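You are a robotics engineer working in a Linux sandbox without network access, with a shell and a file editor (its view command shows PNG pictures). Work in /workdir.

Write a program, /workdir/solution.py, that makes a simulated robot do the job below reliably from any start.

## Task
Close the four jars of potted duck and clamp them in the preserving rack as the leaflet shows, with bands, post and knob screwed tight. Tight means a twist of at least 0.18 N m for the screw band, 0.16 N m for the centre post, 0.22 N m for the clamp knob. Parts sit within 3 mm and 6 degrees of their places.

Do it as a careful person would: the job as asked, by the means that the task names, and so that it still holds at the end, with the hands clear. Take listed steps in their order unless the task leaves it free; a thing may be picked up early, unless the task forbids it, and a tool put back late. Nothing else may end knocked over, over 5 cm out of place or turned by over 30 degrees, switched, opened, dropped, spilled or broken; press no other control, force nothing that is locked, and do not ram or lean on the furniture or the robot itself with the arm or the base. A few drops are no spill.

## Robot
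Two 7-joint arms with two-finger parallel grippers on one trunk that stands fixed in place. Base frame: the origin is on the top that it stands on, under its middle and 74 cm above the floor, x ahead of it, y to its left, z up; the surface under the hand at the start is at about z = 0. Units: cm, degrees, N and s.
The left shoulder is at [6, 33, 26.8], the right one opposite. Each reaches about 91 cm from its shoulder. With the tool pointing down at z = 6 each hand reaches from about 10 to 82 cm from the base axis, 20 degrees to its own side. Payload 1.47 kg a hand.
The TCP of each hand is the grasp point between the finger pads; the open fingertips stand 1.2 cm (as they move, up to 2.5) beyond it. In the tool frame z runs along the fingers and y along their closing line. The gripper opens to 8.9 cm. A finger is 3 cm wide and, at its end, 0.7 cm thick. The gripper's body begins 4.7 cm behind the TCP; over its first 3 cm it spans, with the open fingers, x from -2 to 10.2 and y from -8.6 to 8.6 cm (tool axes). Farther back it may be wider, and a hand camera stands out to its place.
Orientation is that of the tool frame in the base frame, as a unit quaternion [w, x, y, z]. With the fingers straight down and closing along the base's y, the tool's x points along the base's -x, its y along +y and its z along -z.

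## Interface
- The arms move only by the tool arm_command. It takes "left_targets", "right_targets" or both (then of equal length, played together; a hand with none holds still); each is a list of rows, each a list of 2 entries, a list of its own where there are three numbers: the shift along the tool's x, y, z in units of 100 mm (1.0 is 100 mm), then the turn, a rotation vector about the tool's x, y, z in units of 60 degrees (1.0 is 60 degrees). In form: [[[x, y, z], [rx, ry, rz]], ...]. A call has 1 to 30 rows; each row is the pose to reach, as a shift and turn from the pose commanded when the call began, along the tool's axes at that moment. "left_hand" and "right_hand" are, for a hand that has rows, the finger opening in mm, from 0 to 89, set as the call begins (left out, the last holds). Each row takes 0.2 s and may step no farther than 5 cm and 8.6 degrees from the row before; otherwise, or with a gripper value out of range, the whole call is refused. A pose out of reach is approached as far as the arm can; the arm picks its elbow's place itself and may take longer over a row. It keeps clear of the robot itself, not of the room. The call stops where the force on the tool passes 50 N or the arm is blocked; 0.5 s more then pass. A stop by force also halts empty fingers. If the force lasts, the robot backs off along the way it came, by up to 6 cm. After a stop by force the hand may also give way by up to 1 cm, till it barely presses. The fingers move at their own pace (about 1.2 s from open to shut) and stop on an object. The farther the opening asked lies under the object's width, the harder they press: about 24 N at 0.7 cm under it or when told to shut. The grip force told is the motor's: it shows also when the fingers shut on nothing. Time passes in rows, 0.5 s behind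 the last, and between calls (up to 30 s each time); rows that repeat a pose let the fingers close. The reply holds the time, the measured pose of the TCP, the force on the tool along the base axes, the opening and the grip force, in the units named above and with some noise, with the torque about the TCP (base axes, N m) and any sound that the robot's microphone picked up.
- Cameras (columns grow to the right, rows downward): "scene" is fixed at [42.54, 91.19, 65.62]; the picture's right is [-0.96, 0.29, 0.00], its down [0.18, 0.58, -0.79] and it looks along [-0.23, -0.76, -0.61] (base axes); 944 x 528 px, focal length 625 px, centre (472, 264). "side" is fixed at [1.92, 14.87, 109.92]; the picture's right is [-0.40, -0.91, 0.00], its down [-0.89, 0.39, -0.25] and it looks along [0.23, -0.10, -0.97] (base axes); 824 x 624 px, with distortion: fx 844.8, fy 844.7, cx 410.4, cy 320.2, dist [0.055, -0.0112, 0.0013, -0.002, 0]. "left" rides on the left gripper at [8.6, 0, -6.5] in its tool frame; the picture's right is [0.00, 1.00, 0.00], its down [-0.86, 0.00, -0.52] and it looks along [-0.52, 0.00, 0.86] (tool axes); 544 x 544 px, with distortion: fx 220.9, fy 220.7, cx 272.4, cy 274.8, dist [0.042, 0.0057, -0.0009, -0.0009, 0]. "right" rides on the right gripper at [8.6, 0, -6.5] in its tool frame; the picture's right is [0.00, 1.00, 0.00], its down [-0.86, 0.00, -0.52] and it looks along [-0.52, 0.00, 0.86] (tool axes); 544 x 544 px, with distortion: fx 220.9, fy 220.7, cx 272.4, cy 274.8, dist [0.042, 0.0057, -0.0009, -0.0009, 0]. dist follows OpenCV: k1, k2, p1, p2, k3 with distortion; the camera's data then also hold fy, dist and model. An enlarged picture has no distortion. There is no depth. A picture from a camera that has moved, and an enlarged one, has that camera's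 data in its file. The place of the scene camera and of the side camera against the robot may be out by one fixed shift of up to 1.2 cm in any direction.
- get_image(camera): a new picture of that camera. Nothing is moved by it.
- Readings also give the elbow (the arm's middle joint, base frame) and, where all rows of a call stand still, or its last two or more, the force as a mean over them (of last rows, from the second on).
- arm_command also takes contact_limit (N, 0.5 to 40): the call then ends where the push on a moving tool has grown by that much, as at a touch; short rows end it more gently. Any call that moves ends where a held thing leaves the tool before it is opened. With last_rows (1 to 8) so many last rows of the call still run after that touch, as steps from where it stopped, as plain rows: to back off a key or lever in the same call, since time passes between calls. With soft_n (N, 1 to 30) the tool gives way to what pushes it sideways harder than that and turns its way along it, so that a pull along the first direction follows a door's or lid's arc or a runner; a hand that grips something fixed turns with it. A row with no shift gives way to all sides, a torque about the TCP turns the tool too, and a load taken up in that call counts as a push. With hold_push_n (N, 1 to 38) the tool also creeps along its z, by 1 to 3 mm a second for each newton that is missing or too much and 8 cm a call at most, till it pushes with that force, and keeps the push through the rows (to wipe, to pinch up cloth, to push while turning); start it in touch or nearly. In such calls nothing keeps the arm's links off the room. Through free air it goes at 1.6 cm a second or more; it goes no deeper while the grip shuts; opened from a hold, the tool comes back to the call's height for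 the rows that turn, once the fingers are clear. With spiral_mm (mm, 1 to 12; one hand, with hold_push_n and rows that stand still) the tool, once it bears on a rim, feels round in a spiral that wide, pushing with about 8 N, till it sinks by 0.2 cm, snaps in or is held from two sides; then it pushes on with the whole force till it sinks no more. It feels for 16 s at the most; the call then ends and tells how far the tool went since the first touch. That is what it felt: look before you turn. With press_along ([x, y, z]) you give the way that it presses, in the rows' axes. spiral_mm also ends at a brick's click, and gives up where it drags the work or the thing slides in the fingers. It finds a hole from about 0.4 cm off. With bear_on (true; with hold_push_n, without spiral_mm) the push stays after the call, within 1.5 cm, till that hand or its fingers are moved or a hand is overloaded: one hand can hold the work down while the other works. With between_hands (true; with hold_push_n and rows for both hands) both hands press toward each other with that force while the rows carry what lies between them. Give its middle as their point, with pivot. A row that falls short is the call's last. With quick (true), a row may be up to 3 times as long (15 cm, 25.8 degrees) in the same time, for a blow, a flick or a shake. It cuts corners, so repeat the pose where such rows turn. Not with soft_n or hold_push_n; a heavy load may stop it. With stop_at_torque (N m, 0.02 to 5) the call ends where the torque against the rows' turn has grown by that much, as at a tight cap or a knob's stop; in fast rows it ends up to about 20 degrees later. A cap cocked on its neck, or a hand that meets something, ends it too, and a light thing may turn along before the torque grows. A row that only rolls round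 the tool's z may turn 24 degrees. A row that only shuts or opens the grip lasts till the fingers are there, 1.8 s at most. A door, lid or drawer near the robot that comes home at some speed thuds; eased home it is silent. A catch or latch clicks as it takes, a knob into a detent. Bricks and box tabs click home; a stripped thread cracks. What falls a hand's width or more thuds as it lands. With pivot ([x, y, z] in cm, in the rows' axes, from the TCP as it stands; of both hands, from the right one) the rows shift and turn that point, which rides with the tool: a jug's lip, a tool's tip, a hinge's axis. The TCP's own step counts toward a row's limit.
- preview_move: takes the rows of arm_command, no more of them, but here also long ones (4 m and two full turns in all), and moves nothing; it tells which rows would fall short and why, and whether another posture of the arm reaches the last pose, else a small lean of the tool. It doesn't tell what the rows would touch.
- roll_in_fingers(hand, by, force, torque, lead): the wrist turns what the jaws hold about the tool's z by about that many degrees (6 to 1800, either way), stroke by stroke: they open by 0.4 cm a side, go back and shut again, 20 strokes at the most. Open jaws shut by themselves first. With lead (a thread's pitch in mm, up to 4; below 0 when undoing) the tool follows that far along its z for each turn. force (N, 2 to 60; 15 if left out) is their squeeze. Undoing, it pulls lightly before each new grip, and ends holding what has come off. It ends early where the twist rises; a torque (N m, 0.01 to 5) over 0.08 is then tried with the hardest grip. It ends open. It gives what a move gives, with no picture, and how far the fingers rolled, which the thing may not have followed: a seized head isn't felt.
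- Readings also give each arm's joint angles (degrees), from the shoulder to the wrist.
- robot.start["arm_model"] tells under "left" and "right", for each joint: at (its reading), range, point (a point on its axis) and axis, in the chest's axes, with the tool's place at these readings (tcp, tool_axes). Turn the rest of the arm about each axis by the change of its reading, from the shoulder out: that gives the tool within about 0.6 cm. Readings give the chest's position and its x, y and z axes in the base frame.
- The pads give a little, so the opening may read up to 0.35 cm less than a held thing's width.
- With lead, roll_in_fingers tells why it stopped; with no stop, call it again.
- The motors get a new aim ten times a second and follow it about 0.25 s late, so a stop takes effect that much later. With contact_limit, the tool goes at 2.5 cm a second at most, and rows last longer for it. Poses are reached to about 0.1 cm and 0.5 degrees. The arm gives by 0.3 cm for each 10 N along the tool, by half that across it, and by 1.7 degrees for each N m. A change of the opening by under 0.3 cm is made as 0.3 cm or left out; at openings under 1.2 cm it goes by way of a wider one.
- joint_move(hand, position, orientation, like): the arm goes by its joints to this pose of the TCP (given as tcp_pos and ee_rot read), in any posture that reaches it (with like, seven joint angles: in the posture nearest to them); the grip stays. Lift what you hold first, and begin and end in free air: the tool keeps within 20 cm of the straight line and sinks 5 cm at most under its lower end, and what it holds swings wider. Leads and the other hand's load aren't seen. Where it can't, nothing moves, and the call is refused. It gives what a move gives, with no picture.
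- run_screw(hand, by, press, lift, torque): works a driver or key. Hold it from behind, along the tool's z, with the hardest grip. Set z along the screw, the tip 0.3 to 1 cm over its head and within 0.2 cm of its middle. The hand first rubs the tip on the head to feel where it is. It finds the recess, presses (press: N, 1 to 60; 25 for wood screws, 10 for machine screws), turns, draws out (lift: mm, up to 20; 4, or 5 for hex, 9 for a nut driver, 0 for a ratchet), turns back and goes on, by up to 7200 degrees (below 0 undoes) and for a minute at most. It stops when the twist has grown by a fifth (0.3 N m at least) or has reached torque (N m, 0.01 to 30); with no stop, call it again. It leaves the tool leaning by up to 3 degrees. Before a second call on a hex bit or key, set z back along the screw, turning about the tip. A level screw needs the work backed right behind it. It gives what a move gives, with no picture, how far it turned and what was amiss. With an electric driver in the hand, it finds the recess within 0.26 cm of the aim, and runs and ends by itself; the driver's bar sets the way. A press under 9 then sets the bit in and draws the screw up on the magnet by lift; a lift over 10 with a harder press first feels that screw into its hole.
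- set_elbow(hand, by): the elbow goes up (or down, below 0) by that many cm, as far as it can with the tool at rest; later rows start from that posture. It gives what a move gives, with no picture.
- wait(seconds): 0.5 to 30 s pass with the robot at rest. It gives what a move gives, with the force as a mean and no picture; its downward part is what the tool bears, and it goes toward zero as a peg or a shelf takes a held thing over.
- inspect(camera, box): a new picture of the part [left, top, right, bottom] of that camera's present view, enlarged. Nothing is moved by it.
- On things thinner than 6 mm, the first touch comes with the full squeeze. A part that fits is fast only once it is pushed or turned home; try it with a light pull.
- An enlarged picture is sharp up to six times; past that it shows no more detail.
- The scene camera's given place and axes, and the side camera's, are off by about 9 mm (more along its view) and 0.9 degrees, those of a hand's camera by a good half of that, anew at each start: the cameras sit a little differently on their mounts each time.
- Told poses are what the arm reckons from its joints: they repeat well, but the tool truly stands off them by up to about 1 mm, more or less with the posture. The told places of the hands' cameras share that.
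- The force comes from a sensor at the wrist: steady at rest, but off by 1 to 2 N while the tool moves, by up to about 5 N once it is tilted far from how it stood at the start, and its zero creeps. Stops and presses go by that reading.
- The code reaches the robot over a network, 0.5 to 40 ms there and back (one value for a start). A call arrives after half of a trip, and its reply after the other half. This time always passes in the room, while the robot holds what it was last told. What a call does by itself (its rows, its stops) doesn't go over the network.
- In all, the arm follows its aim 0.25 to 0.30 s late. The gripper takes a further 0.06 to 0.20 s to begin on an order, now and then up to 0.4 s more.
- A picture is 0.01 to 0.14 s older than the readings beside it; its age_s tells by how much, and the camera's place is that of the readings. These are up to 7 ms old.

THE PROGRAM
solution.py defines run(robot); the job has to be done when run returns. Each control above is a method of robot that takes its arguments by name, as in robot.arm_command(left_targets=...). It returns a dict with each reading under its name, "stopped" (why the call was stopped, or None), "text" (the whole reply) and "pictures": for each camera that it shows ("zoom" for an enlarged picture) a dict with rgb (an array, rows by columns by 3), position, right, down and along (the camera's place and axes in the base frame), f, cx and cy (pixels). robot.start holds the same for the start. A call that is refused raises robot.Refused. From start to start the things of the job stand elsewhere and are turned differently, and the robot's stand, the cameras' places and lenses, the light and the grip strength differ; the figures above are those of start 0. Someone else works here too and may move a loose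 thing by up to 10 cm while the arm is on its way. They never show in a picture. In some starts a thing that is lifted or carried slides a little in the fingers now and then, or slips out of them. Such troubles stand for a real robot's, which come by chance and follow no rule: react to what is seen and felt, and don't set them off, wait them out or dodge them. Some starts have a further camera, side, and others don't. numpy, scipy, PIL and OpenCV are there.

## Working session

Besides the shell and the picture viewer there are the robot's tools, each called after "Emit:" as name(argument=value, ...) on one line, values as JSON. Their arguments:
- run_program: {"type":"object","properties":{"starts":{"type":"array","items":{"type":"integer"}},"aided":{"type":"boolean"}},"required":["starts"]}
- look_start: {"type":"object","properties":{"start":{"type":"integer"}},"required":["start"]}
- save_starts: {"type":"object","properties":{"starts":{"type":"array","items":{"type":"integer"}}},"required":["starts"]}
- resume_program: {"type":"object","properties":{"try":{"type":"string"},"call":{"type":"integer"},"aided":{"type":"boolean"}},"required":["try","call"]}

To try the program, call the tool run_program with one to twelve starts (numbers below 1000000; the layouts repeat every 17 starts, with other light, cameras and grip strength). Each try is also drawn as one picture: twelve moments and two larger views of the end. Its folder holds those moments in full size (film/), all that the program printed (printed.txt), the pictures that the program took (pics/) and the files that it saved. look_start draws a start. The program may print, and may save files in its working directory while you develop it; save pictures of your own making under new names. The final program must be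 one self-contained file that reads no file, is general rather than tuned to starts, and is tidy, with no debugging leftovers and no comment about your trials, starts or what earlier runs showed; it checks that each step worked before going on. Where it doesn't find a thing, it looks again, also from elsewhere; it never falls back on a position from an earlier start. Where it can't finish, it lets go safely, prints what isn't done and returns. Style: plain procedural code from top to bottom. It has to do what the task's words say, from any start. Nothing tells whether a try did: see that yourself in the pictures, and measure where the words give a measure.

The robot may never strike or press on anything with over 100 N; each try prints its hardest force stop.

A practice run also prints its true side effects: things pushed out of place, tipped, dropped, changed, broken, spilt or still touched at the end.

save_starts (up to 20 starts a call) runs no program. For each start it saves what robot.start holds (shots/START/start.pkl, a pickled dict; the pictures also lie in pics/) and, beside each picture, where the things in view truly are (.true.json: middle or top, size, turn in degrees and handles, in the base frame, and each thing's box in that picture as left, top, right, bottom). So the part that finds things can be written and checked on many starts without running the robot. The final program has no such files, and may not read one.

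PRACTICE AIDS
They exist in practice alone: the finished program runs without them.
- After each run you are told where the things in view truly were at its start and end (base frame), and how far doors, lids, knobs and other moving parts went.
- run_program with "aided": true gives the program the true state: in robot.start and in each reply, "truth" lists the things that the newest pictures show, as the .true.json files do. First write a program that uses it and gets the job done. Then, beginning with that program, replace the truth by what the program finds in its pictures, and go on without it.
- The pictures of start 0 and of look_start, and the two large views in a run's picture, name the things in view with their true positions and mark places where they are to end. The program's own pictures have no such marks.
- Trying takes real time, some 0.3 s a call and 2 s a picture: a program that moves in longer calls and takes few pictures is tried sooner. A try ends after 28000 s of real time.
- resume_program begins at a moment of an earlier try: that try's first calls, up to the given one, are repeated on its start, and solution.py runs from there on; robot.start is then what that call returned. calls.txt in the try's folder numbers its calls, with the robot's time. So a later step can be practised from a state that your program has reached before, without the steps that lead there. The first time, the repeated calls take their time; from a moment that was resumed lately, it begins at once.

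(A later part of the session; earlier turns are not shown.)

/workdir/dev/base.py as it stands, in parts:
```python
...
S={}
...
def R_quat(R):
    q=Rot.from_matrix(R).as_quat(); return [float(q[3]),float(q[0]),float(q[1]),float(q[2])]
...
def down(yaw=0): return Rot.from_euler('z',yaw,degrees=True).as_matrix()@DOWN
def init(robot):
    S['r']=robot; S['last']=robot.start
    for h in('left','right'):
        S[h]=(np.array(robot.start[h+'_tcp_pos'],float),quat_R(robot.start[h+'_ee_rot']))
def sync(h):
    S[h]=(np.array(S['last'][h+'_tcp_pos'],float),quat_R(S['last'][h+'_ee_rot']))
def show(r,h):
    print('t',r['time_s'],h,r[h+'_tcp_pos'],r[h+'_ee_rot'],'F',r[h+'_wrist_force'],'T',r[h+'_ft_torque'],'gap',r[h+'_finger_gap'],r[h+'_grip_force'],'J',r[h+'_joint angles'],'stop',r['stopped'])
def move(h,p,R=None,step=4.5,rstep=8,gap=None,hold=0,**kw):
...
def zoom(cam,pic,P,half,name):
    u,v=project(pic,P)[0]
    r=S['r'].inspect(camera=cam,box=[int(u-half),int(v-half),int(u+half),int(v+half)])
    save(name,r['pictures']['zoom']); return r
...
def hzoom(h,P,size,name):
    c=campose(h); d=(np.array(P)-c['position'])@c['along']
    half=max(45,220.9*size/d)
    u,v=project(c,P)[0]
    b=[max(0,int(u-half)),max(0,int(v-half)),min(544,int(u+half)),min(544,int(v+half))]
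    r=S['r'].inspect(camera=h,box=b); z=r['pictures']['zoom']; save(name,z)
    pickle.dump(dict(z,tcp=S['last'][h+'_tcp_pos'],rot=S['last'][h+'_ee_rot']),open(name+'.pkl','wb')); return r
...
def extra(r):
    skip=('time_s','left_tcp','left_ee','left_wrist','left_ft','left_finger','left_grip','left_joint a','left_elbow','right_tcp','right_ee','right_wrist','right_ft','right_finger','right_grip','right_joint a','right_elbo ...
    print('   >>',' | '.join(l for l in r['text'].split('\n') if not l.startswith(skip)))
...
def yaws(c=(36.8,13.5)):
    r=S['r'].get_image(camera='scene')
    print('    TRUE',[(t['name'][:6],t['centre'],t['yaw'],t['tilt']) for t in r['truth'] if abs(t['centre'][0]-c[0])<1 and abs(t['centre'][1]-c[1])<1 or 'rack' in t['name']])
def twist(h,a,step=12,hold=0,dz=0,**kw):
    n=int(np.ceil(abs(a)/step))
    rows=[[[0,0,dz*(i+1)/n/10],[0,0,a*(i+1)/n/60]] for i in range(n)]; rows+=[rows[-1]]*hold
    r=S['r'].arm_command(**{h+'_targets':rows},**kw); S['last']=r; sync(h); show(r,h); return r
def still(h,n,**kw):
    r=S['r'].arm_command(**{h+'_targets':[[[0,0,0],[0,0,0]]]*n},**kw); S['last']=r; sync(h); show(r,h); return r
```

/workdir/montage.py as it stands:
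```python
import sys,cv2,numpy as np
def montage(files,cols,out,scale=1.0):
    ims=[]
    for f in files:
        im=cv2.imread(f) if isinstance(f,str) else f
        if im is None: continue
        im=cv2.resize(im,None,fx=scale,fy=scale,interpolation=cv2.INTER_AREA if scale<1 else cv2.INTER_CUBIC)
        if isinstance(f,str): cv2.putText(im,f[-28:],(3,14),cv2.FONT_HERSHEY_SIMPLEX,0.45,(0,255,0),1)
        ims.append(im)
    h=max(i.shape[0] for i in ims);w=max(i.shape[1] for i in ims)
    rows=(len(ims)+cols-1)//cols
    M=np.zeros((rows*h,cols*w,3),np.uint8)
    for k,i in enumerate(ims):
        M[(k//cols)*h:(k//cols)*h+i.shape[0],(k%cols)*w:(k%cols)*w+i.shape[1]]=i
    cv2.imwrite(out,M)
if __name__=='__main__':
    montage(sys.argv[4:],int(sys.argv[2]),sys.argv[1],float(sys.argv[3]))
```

```bash
cd /workdir; cat > dev/kin2.py <<'EOF'
import numpy as np
SH={'left':np.array([6.,33.,26.8]),'right':np.array([6.,-33.,26.8])}
SG={'left':np.array([-1,1,-1,1,-1,1,-1.]),'right':np.ones(7)}
LIM=np.array([[-175,175],[-116,118],[-175,175],[-3,181],[-175,175],[-95,178],[-175,175.]])
U=np.array([5.25,0,29.3]);V=np.array([-7.75,0,34.25]);T=np.array([-7.6,0,24.7]);R0=np.diag([-1.,-1,1])
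def rot(axis,a):
    a=np.radians(a); c,s=np.cos(a),np.sin(a); R=np.zeros(np.shape(a)+(3,3)); i,j=(axis+1)%3,(axis+2)%3
    R[...,axis,axis]=1;R[...,i,i]=c;R[...,j,j]=c;R[...,i,j]=-s;R[...,j,i]=s
    return R
def frames(h,q):
    q=np.asarray(q)*SG[h]; F=[];R=np.eye(3)
    for k in range(7):
        R=R@rot(1 if k%2 else 2,q[...,k]); F.append(R)
    E=SH[h]+F[2]@U; W=E+F[3]@V
    return F,E,W,W+F[5]@T,F[6]@R0
def postures(h,p,R,margin=4,step=2):
    q7=np.tile(np.arange(-172,173,step),4); n=len(q7)//4
    b5=np.repeat([1,1,-1,-1],n); b2=np.repeat([1,-1,1,-1],n)
    R6=R@R0@rot(2,-q7); d=p-R6@T-SH[h]
    with np.errstate(invalid='ignore'):
        q4=22.91+np.degrees(np.arccos(((d*d).sum(1)-U@U-V@V)/(2*np.linalg.norm(U)*np.linalg.norm(V))))
        d4=rot(1,-q4)@U+V; d6=np.einsum('nji,nj->ni',R6,d)
        s5=-d6[:,1]/d4[:,0]; c5=b5*np.sqrt(1-s5*s5)
    q5=np.degrees(np.arctan2(s5,c5))
    q6=np.degrees(np.arctan2(d4[:,0]*c5,d4[:,2])-np.arctan2(d6[:,0],d6[:,2])); q6=(q6+180)%360-180
    R3=R6@rot(1,-q6)@rot(2,-q5)@rot(1,-q4)
    q2=b2*np.degrees(np.arccos(np.clip(R3[:,2,2],-1,1)))
    q1=np.degrees(np.arctan2(b2*R3[:,1,2],b2*R3[:,0,2])); q3=np.degrees(np.arctan2(b2*R3[:,2,1],-b2*R3[:,2,0]))
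    q=np.stack([q1,q2,q3,q4,q5,q6,q7],1)*SG[h]
    return q[((q>LIM[:,0]+margin)&(q<LIM[:,1]-margin)).all(1)]
def side(al,p):
    a,p=np.radians([al,p]); z=np.array([-np.cos(a)*np.cos(p),-np.sin(a)*np.cos(p),-np.sin(p)]); x=np.array([-np.cos(a)*np.sin(p),-np.sin(a)*np.sin(p),np.cos(p)])
    return np.stack([x,np.cross(z,x),z],1)
EOF
cat > dev/k2.py <<'EOF'
import sys; sys.path.insert(0,'dev'); from kin2 import *
np.set_printoptions(precision=0,suppress=True,linewidth=160)
def sols(h,p,R,every=6):
    q=postures(h,np.array(p,float),R); F,E,W,P,RR=frames(h,q)
    assert len(q)==0 or np.abs(P-p).max()<1e-2 and np.abs(RR-R).max()<1e-3
    k=(E[:,2]>22)&(W[:,2]>11)&(np.abs(q[:,2])<100)
    for a,e,w in list(zip(q[k],E[k],W[k]))[::every]: print('   ',a,'elbow',e,'wrist',w)
print('right hold'); sols('right',[36.8,12.5,4.4],side(-90,15))
print('right hold near'); sols('right',[29,3,4.4],side(-90,15))
print('left hold near'); sols('left',[27,22,4.4],side(90,15))
print('left hold far'); sols('left',[40,28,4.4],side(90,15))
print('left hold near 12'); sols('left',[26.7,41,4.4],side(90,15))
EOF
python3 dev/k2.py; sed -n 138,146p runs/008_start0/calls.txt
```

```text
right hold
    [-32.  95.  64. 137. -16. -18. -92.] elbow [ 33. -44.  22.] wrist [ 29. -11.  11.]
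    [  61.   35.  -22.  132.  129.   74. -160.] elbow [ 18. -16.  48.] wrist [ 34. -10.  18.]
    [  89.   47.  -48.  134.  140.   89. -148.] elbow [10. -9. 44.] wrist [ 33. -10.  17.]
    [ 102.   62.  -60.  136.  151.   99. -136.] elbow [ 5. -6. 38.] wrist [ 32. -10.  16.]
    [ 111.   76.  -65.  137.  163.  105. -124.] elbow [ 0. -4. 32.] wrist [ 30. -10.  15.]
    [-30.  96.  73. 112. 153.  -5. 104.] elbow [ 34. -43.  22.] wrist [ 44. -11.  13.]
    [-29.  94.  74. 114. 142.  -4. 116.] elbow [ 34. -43.  23.] wrist [ 44. -10.  14.]
    [-29.  92.  74. 116. 133.  -2. 128.] elbow [ 34. -43.  24.] wrist [ 43. -10.  15.]
    [-29.  88.  74. 118. 124.   0. 140.] elbow [ 34. -43.  26.] wrist [ 42. -10.  16.]
    [-27.  82.  71. 121. 116.   6. 152.] elbow [ 34. -42.  29.] wrist [ 40. -10.  17.]
    [-23.  70.  66. 124. 112.  16. 164.] elbow [ 34. -40.  35.] wrist [39. -9. 18.]
right hold near
    [ -54.   93.   56.  160.  -12.  -20. -108.] elbow [ 27. -54.  22.] wrist [ 22. -20.  13.]
    [-51.  91.  52. 159. -25. -21. -96.] elbow [ 27. -53.  23.] wrist [ 21. -21.  12.]
    [  84.   34.  -46.  155.  131.   93. -164.] elbow [ 12. -14.  49.] wrist [ 27. -19.  18.]
    [ 103.   49.  -59.  157.  143.  106. -152.] elbow [ 5. -9. 44.] wrist [ 25. -19.  17.]
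    [ 113.   63.  -62.  159.  155.  114. -140.] elbow [-0. -6. 38.] wrist [ 24. -19.  16.]
    [ 120.   75.  -61.  160.  169.  118. -128.] elbow [-5. -6. 32.] wrist [ 23. -20.  15.]
    [-51.  93.  65. 136. 151.  -2.  98.] elbow [ 28. -53.  23.] wrist [ 37. -21.  12.]
    [-51.  91.  67. 137. 142.  -1. 110.] elbow [ 28. -53.  24.] wrist [ 36. -20.  13.]
    [-50.  88.  68. 139. 133.   1. 122.] elbow [ 29. -52.  26.] wrist [ 35. -20.  15.]
    [-49.  83.  69. 142. 124.   5. 134.] elbow [ 29. -52.  28.] wrist [ 34. -19.  16.]
    [-47.  76.  68. 144. 117.  11. 146.] elbow [ 29. -51.  32.] wrist [ 33. -19.  17.]
    [-41.  62.  65. 147. 113.  24. 158.] elbow [ 29. -47.  39.] wrist [ 32. -19.  18.]
    [-26.  40.  53. 150. 114.  45. 170.] elbow [ 27. -38.  47.] wrist [ 30. -19.  18.]
left hold near
    [ 38.  44. -58. 156.  78. 110. 170.] elbow [26. 23. 46.] wrist [28. 44. 18.]
    [-131.   85.   51.  161.  -42.   53. -100.] elbow [-10.  58.  26.] wrist [20. 46. 12.]
    [-122.   73.   54.  163.  -27.   46. -112.] elbow [-6. 60. 32.] wrist [20. 45. 14.]
    [-116.   64.   56.  164.  -11.   42. -124.] elbow [-2. 60. 37.] wrist [21. 45. 15.]
    [-110.   56.   57.  164.    6.   42. -136.] elbow [ 1. 59. 41.] wrist [22. 44. 16.]
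    [-103.   48.   58.  163.   22.   44. -148.] elbow [ 5. 57. 44.] wrist [23. 44. 17.]
    [ -92.   38.   54.  162.   37.   51. -160.] elbow [10. 53. 48.] wrist [24. 44. 18.]
    [ 59.  84. -70. 155.  92. 150. 166.] elbow [26. 11. 28.] wrist [29. 44. 18.]
left hold far
    [-110.   95.   65.  137.  -32.   58.  -96.] elbow [ 1. 62. 22.] wrist [32. 52. 12.]
    [-104.   82.   64.  138.  -16.   53. -108.] elbow [ 3. 63. 28.] wrist [33. 51. 13.]
    [ -99.   71.   62.  138.   -1.   51. -120.] elbow [ 6. 62. 34.] wrist [33. 51. 14.]
    [ -92.   61.   58.  138.   14.   52. -132.] elbow [10. 60. 39.] wrist [34. 51. 16.]
    [ -82.   50.   52.  137.   29.   57. -144.] elbow [13. 57. 43.] wrist [36. 50. 17.]
    [ -64.   38.   35.  135.   45.   67. -156.] elbow [18. 51. 47.] wrist [37. 50. 17.]
    [ -20.   32.   -8.  133.   62.   86. -168.] elbow [25. 40. 49.] wrist [38. 50. 18.]
left hold near 12
    [-11.  44. -45. 131.  48. 105. 170.] elbow [28. 41. 45.] wrist [28. 63. 18.]
    [  6.  63. -62. 129.  56. 123. 158.] elbow [34. 35. 38.] wrist [30. 63. 18.]
    [ 15.  85. -72. 126.  62. 141. 146.] elbow [36. 30. 28.] wrist [31. 63. 17.]
    [-137.   88.   66.  135.  -30.   86. -108.] elbow [-12.  56.  26.] wrist [19. 64. 13.]
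    [-130.   73.   62.  136.  -19.   79. -120.] elbow [-9. 58. 33.] wrist [20. 64. 14.]
    [-122.   59.   57.  137.   -7.   76. -132.] elbow [-4. 58. 39.] wrist [21. 64. 16.]
    [-111.   48.   49.  137.    5.   76. -144.] elbow [ 1. 57. 44.] wrist [22. 63. 17.]
    [ -95.   38.   35.  136.   17.   79. -156.] elbow [ 7. 54. 47.] wrist [24. 63. 17.]
    [ -68.   31.   11.  135.   28.   85. -168.] elbow [14. 51. 49.] wrist [25. 63. 18.]
138 271.2 s get_image
139 272.6 s arm_command
140 275.2 s arm_command
141 276.2 s arm_command
142 278.3 s arm_command
143 280.9 s arm_command
144 282.5 s arm_command
145 283.4 s arm_command
146 284.6 s arm_command
```

```bash
cd /workdir; cat >> dev/base.py <<'EOF'
def jm(h,p,R):
    q=postures(h,np.array(p,float),R); F,E,W,P,RR=frames(h,q)
    mg=np.minimum(q-LIM[:,0],LIM[:,1]-q).min(1)
    sc=E[:,2]+np.minimum(mg,20)+np.minimum(W[:,2],16)*2-100*(q[:,5]<10)-0.1*np.abs(q[:,2])
    b=q[np.argmax(sc)]; print('like',np.round(b))
    r=S['r'].joint_move(hand=h,position=list(map(float,p)),orientation=R_quat(R),like=b.tolist()); S['last']=r; sync(h); show(r,h); extra(r); return r
def szoom(cam,P,half,name):
    return zoom(cam,S['r'].start['pictures'][cam] if cam in S['r'].start.get('pictures',{}) else S['r'].get_image(camera=cam)['pictures'][cam],P,half,name)
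EOF
cat dev/kin2.py dev/base.py > solution.py; cat >> solution.py <<'EOF'
def run(robot):
    init(robot); yaws()
    c=np.array([36.82,13.58,0])
    move('right',c+[0,0,24])
    Rh=side(-90,15); ph=c+[0,0,4.1]-Rh[:,2]*1.0
    jm('right',ph-Rh[:,2]*8+[0,0,12],Rh)
    move('right',ph-Rh[:,2]*8,Rh,gap=72)
    hzoom('right',c+[0,0,5],6,'h0')
    move('right',ph,Rh,step=1,contact_limit=6)
    still('right',1,right_hand=0); yaws(); hzoom('right',c+[0,0,5],6,'h1')
    # gripper photos
    sc=robot.get_image(camera='scene')['pictures']['scene']
    P=sc['position']+sc['along']*58
    for k,(x,z) in enumerate([(-sc['along'],sc['down']),(sc['right'],sc['down'])]):
        try:
            R=np.stack([x,np.cross(z,x),z],1); R=Rot.from_matrix(R).as_matrix()
            jm('left',P,R); still('left',1,left_hand=60)
            r=zoom('scene',sc,P-z*10,150,'g%d'%k); pickle.dump(dict(r['pictures']['zoom'],tcp=S['left']),open('g%d.pkl'%k,'wb'))
        except Exception as e: print('ERR',e)
    jm('left',c+[0,0,22],down(-90))
    move('left',c+[0,0,14],down(-90),gap=62)
    pv=robot.preview_move(left_targets=[[[0,0,0.46],[0,0,0]]]); print(pv['text'])
    r=move('left',c+[0,0,9.4],step=0.5,contact_limit=6); extra(r)
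    zoom('scene',sc,c+[0,0,12],110,'both')
    still('left',1,left_hand=0)
    for i in range(12):
        r=twist('left',3,1.5,hold=2); print('   R',r['right_wrist_force'],r['right_ft_torque']); extra(r) if 'sound' in r['text'] or 'crack' in r['text'] else 0
        if i%2: yaws()
EOF
```

```text
(no output)
```

Emit:
resume_program(try="008_start0", call=139, aided=true)

```text
start 0: the program ran to its end; ended at 321 s after 40 calls; force stops 0; side effects: pd band0 is still touched; pd jar2 is still touched; picture: runs/009_start0/film.png
truly, at the start (base frame, cm): preserving rack middle [31.8, 17.0, 1.0], turned -80.0 degrees; potted duck jar middle [19.6, 44.8, 4.5], turned -24.0 degrees; glass lid middle [15.9, -2.9, 0.8], turned -113.0 degrees; potted duck jar middle [23.8, 35.9, 4.5], turned 32.0 degrees; glass lid middle [1.3, -19.5, 0.7], turned 138.0 degrees; potted duck jar middle [35.7, 37.2, 4.5], turned 81.0 degrees; glass lid middle [21.2, -16.6, 1.6], turned -90.0 degrees; potted duck jar middle [20.3, 53.6, 4.5], turned 46.0 degrees; glass lid middle [13.0, -14.0, 0.7], turned 157.0 degrees; hold-down cross middle [38.8, -6.0, 1.8], turned -90.0 degrees; screw band middle [28.2, -1.0, 2.0], turned 90.0 degrees; screw band middle [28.2, -8.8, 2.0], turned 90.0 degrees; screw band middle [28.9, -21.0, 2.0], turned -159.0 degrees; screw band middle [40.0, -29.0, 1.7], turned -127.0 degrees; centre post middle [35.4, 53.7, 6.4], turned 84.0 degrees; clamp knob middle [27.4, -29.3, 1.1], turned -120.0 degrees
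truly, at the end (base frame, cm): preserving rack middle [31.8, 17.0, 1.0], turned -79.0 degrees; potted duck jar middle [19.6, 44.8, 4.5], turned -24.0 degrees; glass lid middle [15.9, -2.9, 0.8], turned -113.0 degrees; potted duck jar middle [23.8, 35.9, 4.5], turned 32.0 degrees; glass lid middle [1.3, -19.5, 0.7], turned 138.0 degrees; potted duck jar middle [36.9, 13.6, 4.3], turned -62.0 degrees; glass lid middle [36.9, 13.6, 7.9], turned 136.0 degrees; potted duck jar middle [20.3, 53.6, 4.5], turned 46.0 degrees; glass lid middle [13.0, -14.0, 0.7], turned 157.0 degrees; hold-down cross middle [38.8, -6.0, 1.8], turned -90.0 degrees; screw band middle [36.9, 13.6, 7.8], turned 131.0 degrees; screw band middle [28.2, -8.8, 2.0], turned 90.0 degrees; screw band middle [28.9, -21.0, 2.0], turned -159.0 degrees; screw band middle [40.0, -29.0, 1.7], turned -127.0 degrees; centre post middle [31.8, 17.0, 6.2], turned 85.0 degrees; clamp knob middle [27.4, -29.3, 1.1], turned -120.0 degrees
, 0), ('glass ', [36.9, 13.7, 7.9], 137.0, 0), ('screw ', [36.9, 13.6, 7.8], 132.0, 0)]
t 310.8 left [36.85, 13.51, 9.35] [0.004, 0.789, 0.615, -0.004] F [-3.1, -0.7, 0.3] T [-0.08, -0.05, 0.38] gap 5.08 22.2 J [29.2, -6.7, 2.9, 149.3, 1.5, 37.2, 106.7] stop None
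   R [1.5, 0.0, -2.6] [0.5, 0.17, -0.43]
t 312.2 left [36.83, 13.44, 9.34] [0.002, 0.803, 0.596, -0.002] F [-3.7, -0.2, 1.4] T [-0.01, 0.1, 0.44] gap 5.08 22.5 J [29.3, -6.6, 3.0, 149.1, 1.0, 37.3, 104.7] stop None
   R [1.8, 0.1, -3.1] [0.56, 0.06, -0.48]
    TRUE [('preser', [31.8, 17.0, 1.0], -79.0, 0), ('potted', [36.9, 13.6, 4.3], -63.0, 0), ('glass ', [36.9, 13.7, 7.9], 136.0, 0), ('screw ', [36.9, 13.6, 7.8], 131.0, 0)]
t 313.6 left [36.83, 13.53, 9.35] [0.003, 0.819, 0.574, -0.002] F [-3.5, -0.1, 1.2] T [-0.02, 0.13, 0.38] gap 5.08 23.4 J [29.5, -6.7, 2.7, 149.4, 1.2, 37.0, 101.3] stop None
   R [1.8, -0.7, -2.9] [0.61, 0.04, -0.45]
t 315.0 left [36.84, 13.54, 9.35] [0.005, 0.834, 0.551, -0.002] F [-3.6, 0.3, 1.2] T [0.04, 0.17, 0.35] gap 5.12 23.6 J [29.6, -6.7, 2.5, 149.4, 1.2, 37.0, 98.1] stop None
   R [2.2, -0.9, -3.1] [0.59, 0.03, -0.41]
    TRUE [('preser', [31.8, 17.0, 1.0], -79.0, 0), ('potted', [36.9, 13.6, 4.3], -63.0, 0), ('glass ', [36.9, 13.7, 7.9], 136.0, 0), ('screw ', [36.9, 13.6, 7.8], 131.0, 0)]
t 316.4 left [36.85, 13.6, 9.35] [0.005, 0.85, 0.527, -0.002] F [-3.4, 0.9, 0.8] T [0.06, 0.1, 0.32] gap 5.12 23.5 J [29.8, -6.8, 2.3, 149.4, 1.2, 36.9, 94.7] stop None
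   R [2.4, -1.2, -3.2] [0.59, 0.03, -0.37]
t 317.8 left [36.85, 13.58, 9.36] [0.003, 0.864, 0.503, -0.003] F [-2.8, 1.1, 0.3] T [0.0, 0.03, 0.25] gap 5.12 23.1 J [29.9, -6.6, 2.1, 149.2, 1.2, 37.3, 91.5] stop None
   R [2.5, -1.2, -3.0] [0.57, 0.07, -0.31]
    TRUE [('preser', [31.8, 17.0, 1.0], -79.0, 0), ('potted', [36.9, 13.6, 4.3], -62.0, 0), ('glass ', [36.9, 13.7, 7.9], 136.0, 0), ('screw ', [36.9, 13.6, 7.8], 131.0, 0)]
t 319.2 left [36.82, 13.58, 9.36] [0.004, 0.877, 0.481, -0.001] F [-2.8, 0.7, 0.0] T [0.02, 0.11, 0.16] gap 5.08 23.0 J [30.1, -6.8, 2.0, 149.4, 0.9, 37.1, 88.9] stop None
   R [2.4, -1.4, -2.9] [0.56, 0.01, -0.23]
t 320.5 left [36.83, 13.52, 9.36] [0.003, 0.89, 0.456, 0.0] F [-4.1, 0.8, 1.6] T [0.02, 0.1, 0.08] gap 5.04 21.7 J [30.3, -6.7, 1.9, 149.4, 0.7, 37.0, 85.9] stop None
   R [2.9, -1.7, -3.1] [0.63, 0.0, -0.11]
    TRUE [('preser', [31.8, 17.0, 1.0], -79.0, 0), ('potted', [36.9, 13.6, 4.3], -62.0, 0), ('glass ', [36.9, 13.6, 7.9], 136.0, 0), ('screw ', [36.9, 13.6, 7.8], 131.0, 0)]
```

```bash
cd /workdir/runs/009_start0; cat printed.txt | sed 's/] \[[^]]*\] F/] F/' | cut -c1-250; python3 ../../montage.py ../../v/m1.png 2 1 g0.png g1.png both.png h1.png
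```

```text
    TRUE [('preser', [31.8, 17.0, 1.0], -79.0, 0), ('potted', [36.8, 13.6, 4.3], -62.0, 0), ('glass ', [36.9, 13.7, 7.9], 138.0, 0), ('screw ', [36.8, 13.6, 7.8], 136.0, 0)]
t 274.1 right [36.74, 13.48, 23.49] F [0.0, -0.4, 0.1] T [0.06, 0.0, -0.01] gap 6.0 0.1 J [27.6, 19.5, 34.1, 94.5, -11.4, 69.6, 73.7] stop None
like [  63.    2.  -33.  146.  109.   62. -148.]
t 279.2 right [36.86, 4.91, 18.47] F [-0.3, -0.2, -3.3] T [0.49, -0.01, -0.04] gap 6.0 0.1 J [49.3, 2.1, -19.1, 145.7, 108.2, 62.0, -147.7] stop None
   >> 
t 280.9 right [36.77, 4.85, 6.34] F [-0.2, 0.0, -3.3] T [0.49, -0.02, -0.03] gap 7.2 0.1 J [45.9, 25.9, -16.8, 141.5, 117.8, 74.8, -164.4] stop None
t 284.7 right [36.82, 12.63, 4.29] F [-0.1, -0.3, -3.3] T [0.5, -0.01, -0.01] gap 7.2 0.1 J [51.7, 33.6, -12.3, 131.5, 127.6, 70.4, -163.3] stop None
t 286.6 right [36.83, 12.62, 4.29] F [-0.1, -0.3, -3.1] T [0.49, -0.02, -0.01] gap 5.12 23.4 J [51.6, 33.6, -12.3, 131.5, 127.6, 70.4, -163.3] stop None
    TRUE [('preser', [31.8, 17.0, 1.0], -79.0, 0), ('potted', [36.8, 13.6, 4.3], -62.0, 0), ('glass ', [36.9, 13.7, 7.9], 138.0, 0), ('screw ', [36.8, 13.6, 7.8], 136.0, 0)]
like [ -3. -62.  -0. 159. -37.  72.  78.]
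t 292.3 left [29.28, 47.16, 30.19] F [0.1, -0.3, 0.1] T [0.02, 0.02, 0.0] gap 6.43 0.0 J [-3.0, -62.4, -0.3, 159.1, -37.2, 72.4, 78.2] stop None
   >> 
t 293.3 left [29.28, 47.16, 30.19] F [0.1, -0.2, 0.3] T [-0.01, 0.03, 0.0] gap 6.04 0.1 J [-3.0, -62.4, -0.3, 159.1, -37.2, 72.4, 78.2] stop None
like [-23. -65.  13. 161. -22.  64. 154.]
t 295.6 left [29.31, 47.21, 30.21] F [-0.1, -0.3, 0.1] T [0.02, -0.01, -0.01] gap 6.04 0.1 J [-25.3, -65.0, 14.1, 160.7, -20.0, 63.1, 152.6] stop None
   >> 
t 296.4 left [29.3, 47.2, 30.2] F [-0.2, -0.5, 0.0] T [0.05, -0.02, -0.01] gap 6.04 0.1 J [-25.2, -65.1, 14.0, 160.7, -20.1, 63.1, 152.5] stop None
like [ 32. -20.   1. 138.   0.  62. 122.]
t 298.3 left [36.78, 13.53, 22.0] F [0.2, 0.0, 0.3] T [-0.02, 0.03, -0.01] gap 6.04 0.0 J [29.5, -19.6, 2.7, 137.9, 0.7, 62.0, 121.6] stop None
   >> 
t 299.2 left [36.9, 13.51, 14.05] F [-0.6, 0.0, 0.4] T [-0.01, -0.08, -0.01] gap 6.04 0.2 J [28.7, -12.9, 3.4, 146.2, 1.3, 46.5, 121.2] stop None
every row is in reach
t 301.9 left [36.88, 13.53, 9.33] F [0.1, -0.1, 0.4] T [0.01, 0.02, -0.01] gap 6.04 0.0 J [28.3, -6.6, 3.9, 149.3, 1.0, 37.1, 121.4] stop None
   >> left joints allow a turn about the tool's z of: [300.0, -50.0]
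t 303.8 left [36.86, 13.52, 9.37] F [-1.4, 0.4, 0.4] T [0.01, -0.05, -0.03] gap 5.12 23.4 J [28.3, -6.7, 3.9, 149.2, 1.0, 37.2, 121.4] stop None
t 305.2 left [36.86, 13.53, 9.37] F [-1.4, 0.4, 0.5] T [-0.03, -0.07, 0.22] gap 5.12 24.0 J [28.4, -6.6, 3.8, 149.2, 1.0, 37.2, 119.2] stop None
   R [1.7, -0.7, -3.2] [0.51, 0.07, -0.27]
t 306.6 left [36.84, 13.48, 9.36] F [-2.8, -0.2, 1.2] T [0.03, 0.12, 0.18] gap 5.12 23.0 J [28.7, -6.7, 3.6, 149.3, 1.2, 37.1, 115.7] stop None
   R [1.9, -0.4, -3.3] [0.51, 0.03, -0.22]
    TRUE [('preser', [31.8, 17.0, 1.0], -79.0, 0), ('potted', [36.9, 13.6, 4.3], -62.0, 0), ('glass ', [36.9, 13.7, 7.9], 137.0, 0), ('screw ', [36.9, 13.6, 7.8], 133.0, 0)]
t 308.0 left [36.87, 13.46, 9.35] F [-3.2, 0.4, 1.4] T [-0.01, 0.0, 0.33] gap 5.08 23.5 J [28.8, -6.6, 3.4, 149.1, 1.3, 37.2, 113.0] stop None
   R [1.8, -0.4, -3.4] [0.55, 0.01, -0.39]
t 309.4 left [36.86, 13.48, 9.35] F [-3.8, 0.0, 1.4] T [-0.03, -0.02, 0.37] gap 5.04 22.5 J [29.0, -6.6, 3.2, 149.1, 1.4, 37.3, 109.8] stop None
   R [1.7, 0.0, -3.0] [0.5, 0.08, -0.4]
    TRUE [('preser', [31.8, 17.0, 1.0], -79.0, 0), ('potted', [36.9, 13.6, 4.3], -62.0, 0), ('glass ', [36.9, 13.7, 7.9], 137.0, 0), ('screw ', [36.9, 13.6, 7.8], 132.0, 0)]
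t 310.8 left [36.85, 13.51, 9.35] F [-3.1, -0.7, 0.3] T [-0.08, -0.05, 0.38] gap 5.08 22.2 J [29.2, -6.7, 2.9, 149.3, 1.5, 37.2, 106.7] stop None
   R [1.5, 0.0, -2.6] [0.5, 0.17, -0.43]
t 312.2 left [36.83, 13.44, 9.34] F [-3.7, -0.2, 1.4] T [-0.01, 0.1, 0.44] gap 5.08 22.5 J [29.3, -6.6, 3.0, 149.1, 1.0, 37.3, 104.7] stop None
   R [1.8, 0.1, -3.1] [0.56, 0.06, -0.48]
    TRUE [('preser', [31.8, 17.0, 1.0], -79.0, 0), ('potted', [36.9, 13.6, 4.3], -63.0, 0), ('glass ', [36.9, 13.7, 7.9], 136.0, 0), ('screw ', [36.9, 13.6, 7.8], 131.0, 0)]
t 313.6 left [36.83, 13.53, 9.35] F [-3.5, -0.1, 1.2] T [-0.02, 0.13, 0.38] gap 5.08 23.4 J [29.5, -6.7, 2.7, 149.4, 1.2, 37.0, 101.3] stop None
   R [1.8, -0.7, -2.9] [0.61, 0.04, -0.45]
t 315.0 left [36.84, 13.54, 9.35] F [-3.6, 0.3, 1.2] T [0.04, 0.17, 0.35] gap 5.12 23.6 J [29.6, -6.7, 2.5, 149.4, 1.2, 37.0, 98.1] stop None
   R [2.2, -0.9, -3.1] [0.59, 0.03, -0.41]
    TRUE [('preser', [31.8, 17.0, 1.0], -79.0, 0), ('potted', [36.9, 13.6, 4.3], -63.0, 0), ('glass ', [36.9, 13.7, 7.9], 136.0, 0), ('screw ', [36.9, 13.6, 7.8], 131.0, 0)]
t 316.4 left [36.85, 13.6, 9.35] F [-3.4, 0.9, 0.8] T [0.06, 0.1, 0.32] gap 5.12 23.5 J [29.8, -6.8, 2.3, 149.4, 1.2, 36.9, 94.7] stop None
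   R [2.4, -1.2, -3.2] [0.59, 0.03, -0.37]
t 317.8 left [36.85, 13.58, 9.36] F [-2.8, 1.1, 0.3] T [0.0, 0.03, 0.25] gap 5.12 23.1 J [29.9, -6.6, 2.1, 149.2, 1.2, 37.3, 91.5] stop None
   R [2.5, -1.2, -3.0] [0.57, 0.07, -0.31]
    TRUE [('preser', [31.8, 17.0, 1.0], -79.0, 0), ('potted', [36.9, 13.6, 4.3], -62.0, 0), ('glass ', [36.9, 13.7, 7.9], 136.0, 0), ('screw ', [36.9, 13.6, 7.8], 131.0, 0)]
t 319.2 left [36.82, 13.58, 9.36] F [-2.8, 0.7, 0.0] T [0.02, 0.11, 0.16] gap 5.08 23.0 J [30.1, -6.8, 2.0, 149.4, 0.9, 37.1, 88.9] stop None
   R [2.4, -1.4, -2.9] [0.56, 0.01, -0.23]
t 320.5 left [36.83, 13.52, 9.36] F [-4.1, 0.8, 1.6] T [0.02, 0.1, 0.08] gap 5.04 21.7 J [30.3, -6.7, 1.9, 149.4, 0.7, 37.0, 85.9] stop None
   R [2.9, -1.7, -3.1] [0.63, 0.0, -0.11]
    TRUE [('preser', [31.8, 17.0, 1.0], -79.0, 0), ('potted', [36.9, 13.6, 4.3], -62.0, 0), ('glass ', [36.9, 13.6, 7.9], 136.0, 0), ('screw ', [36.9, 13.6, 7.8], 131.0, 0)]
```

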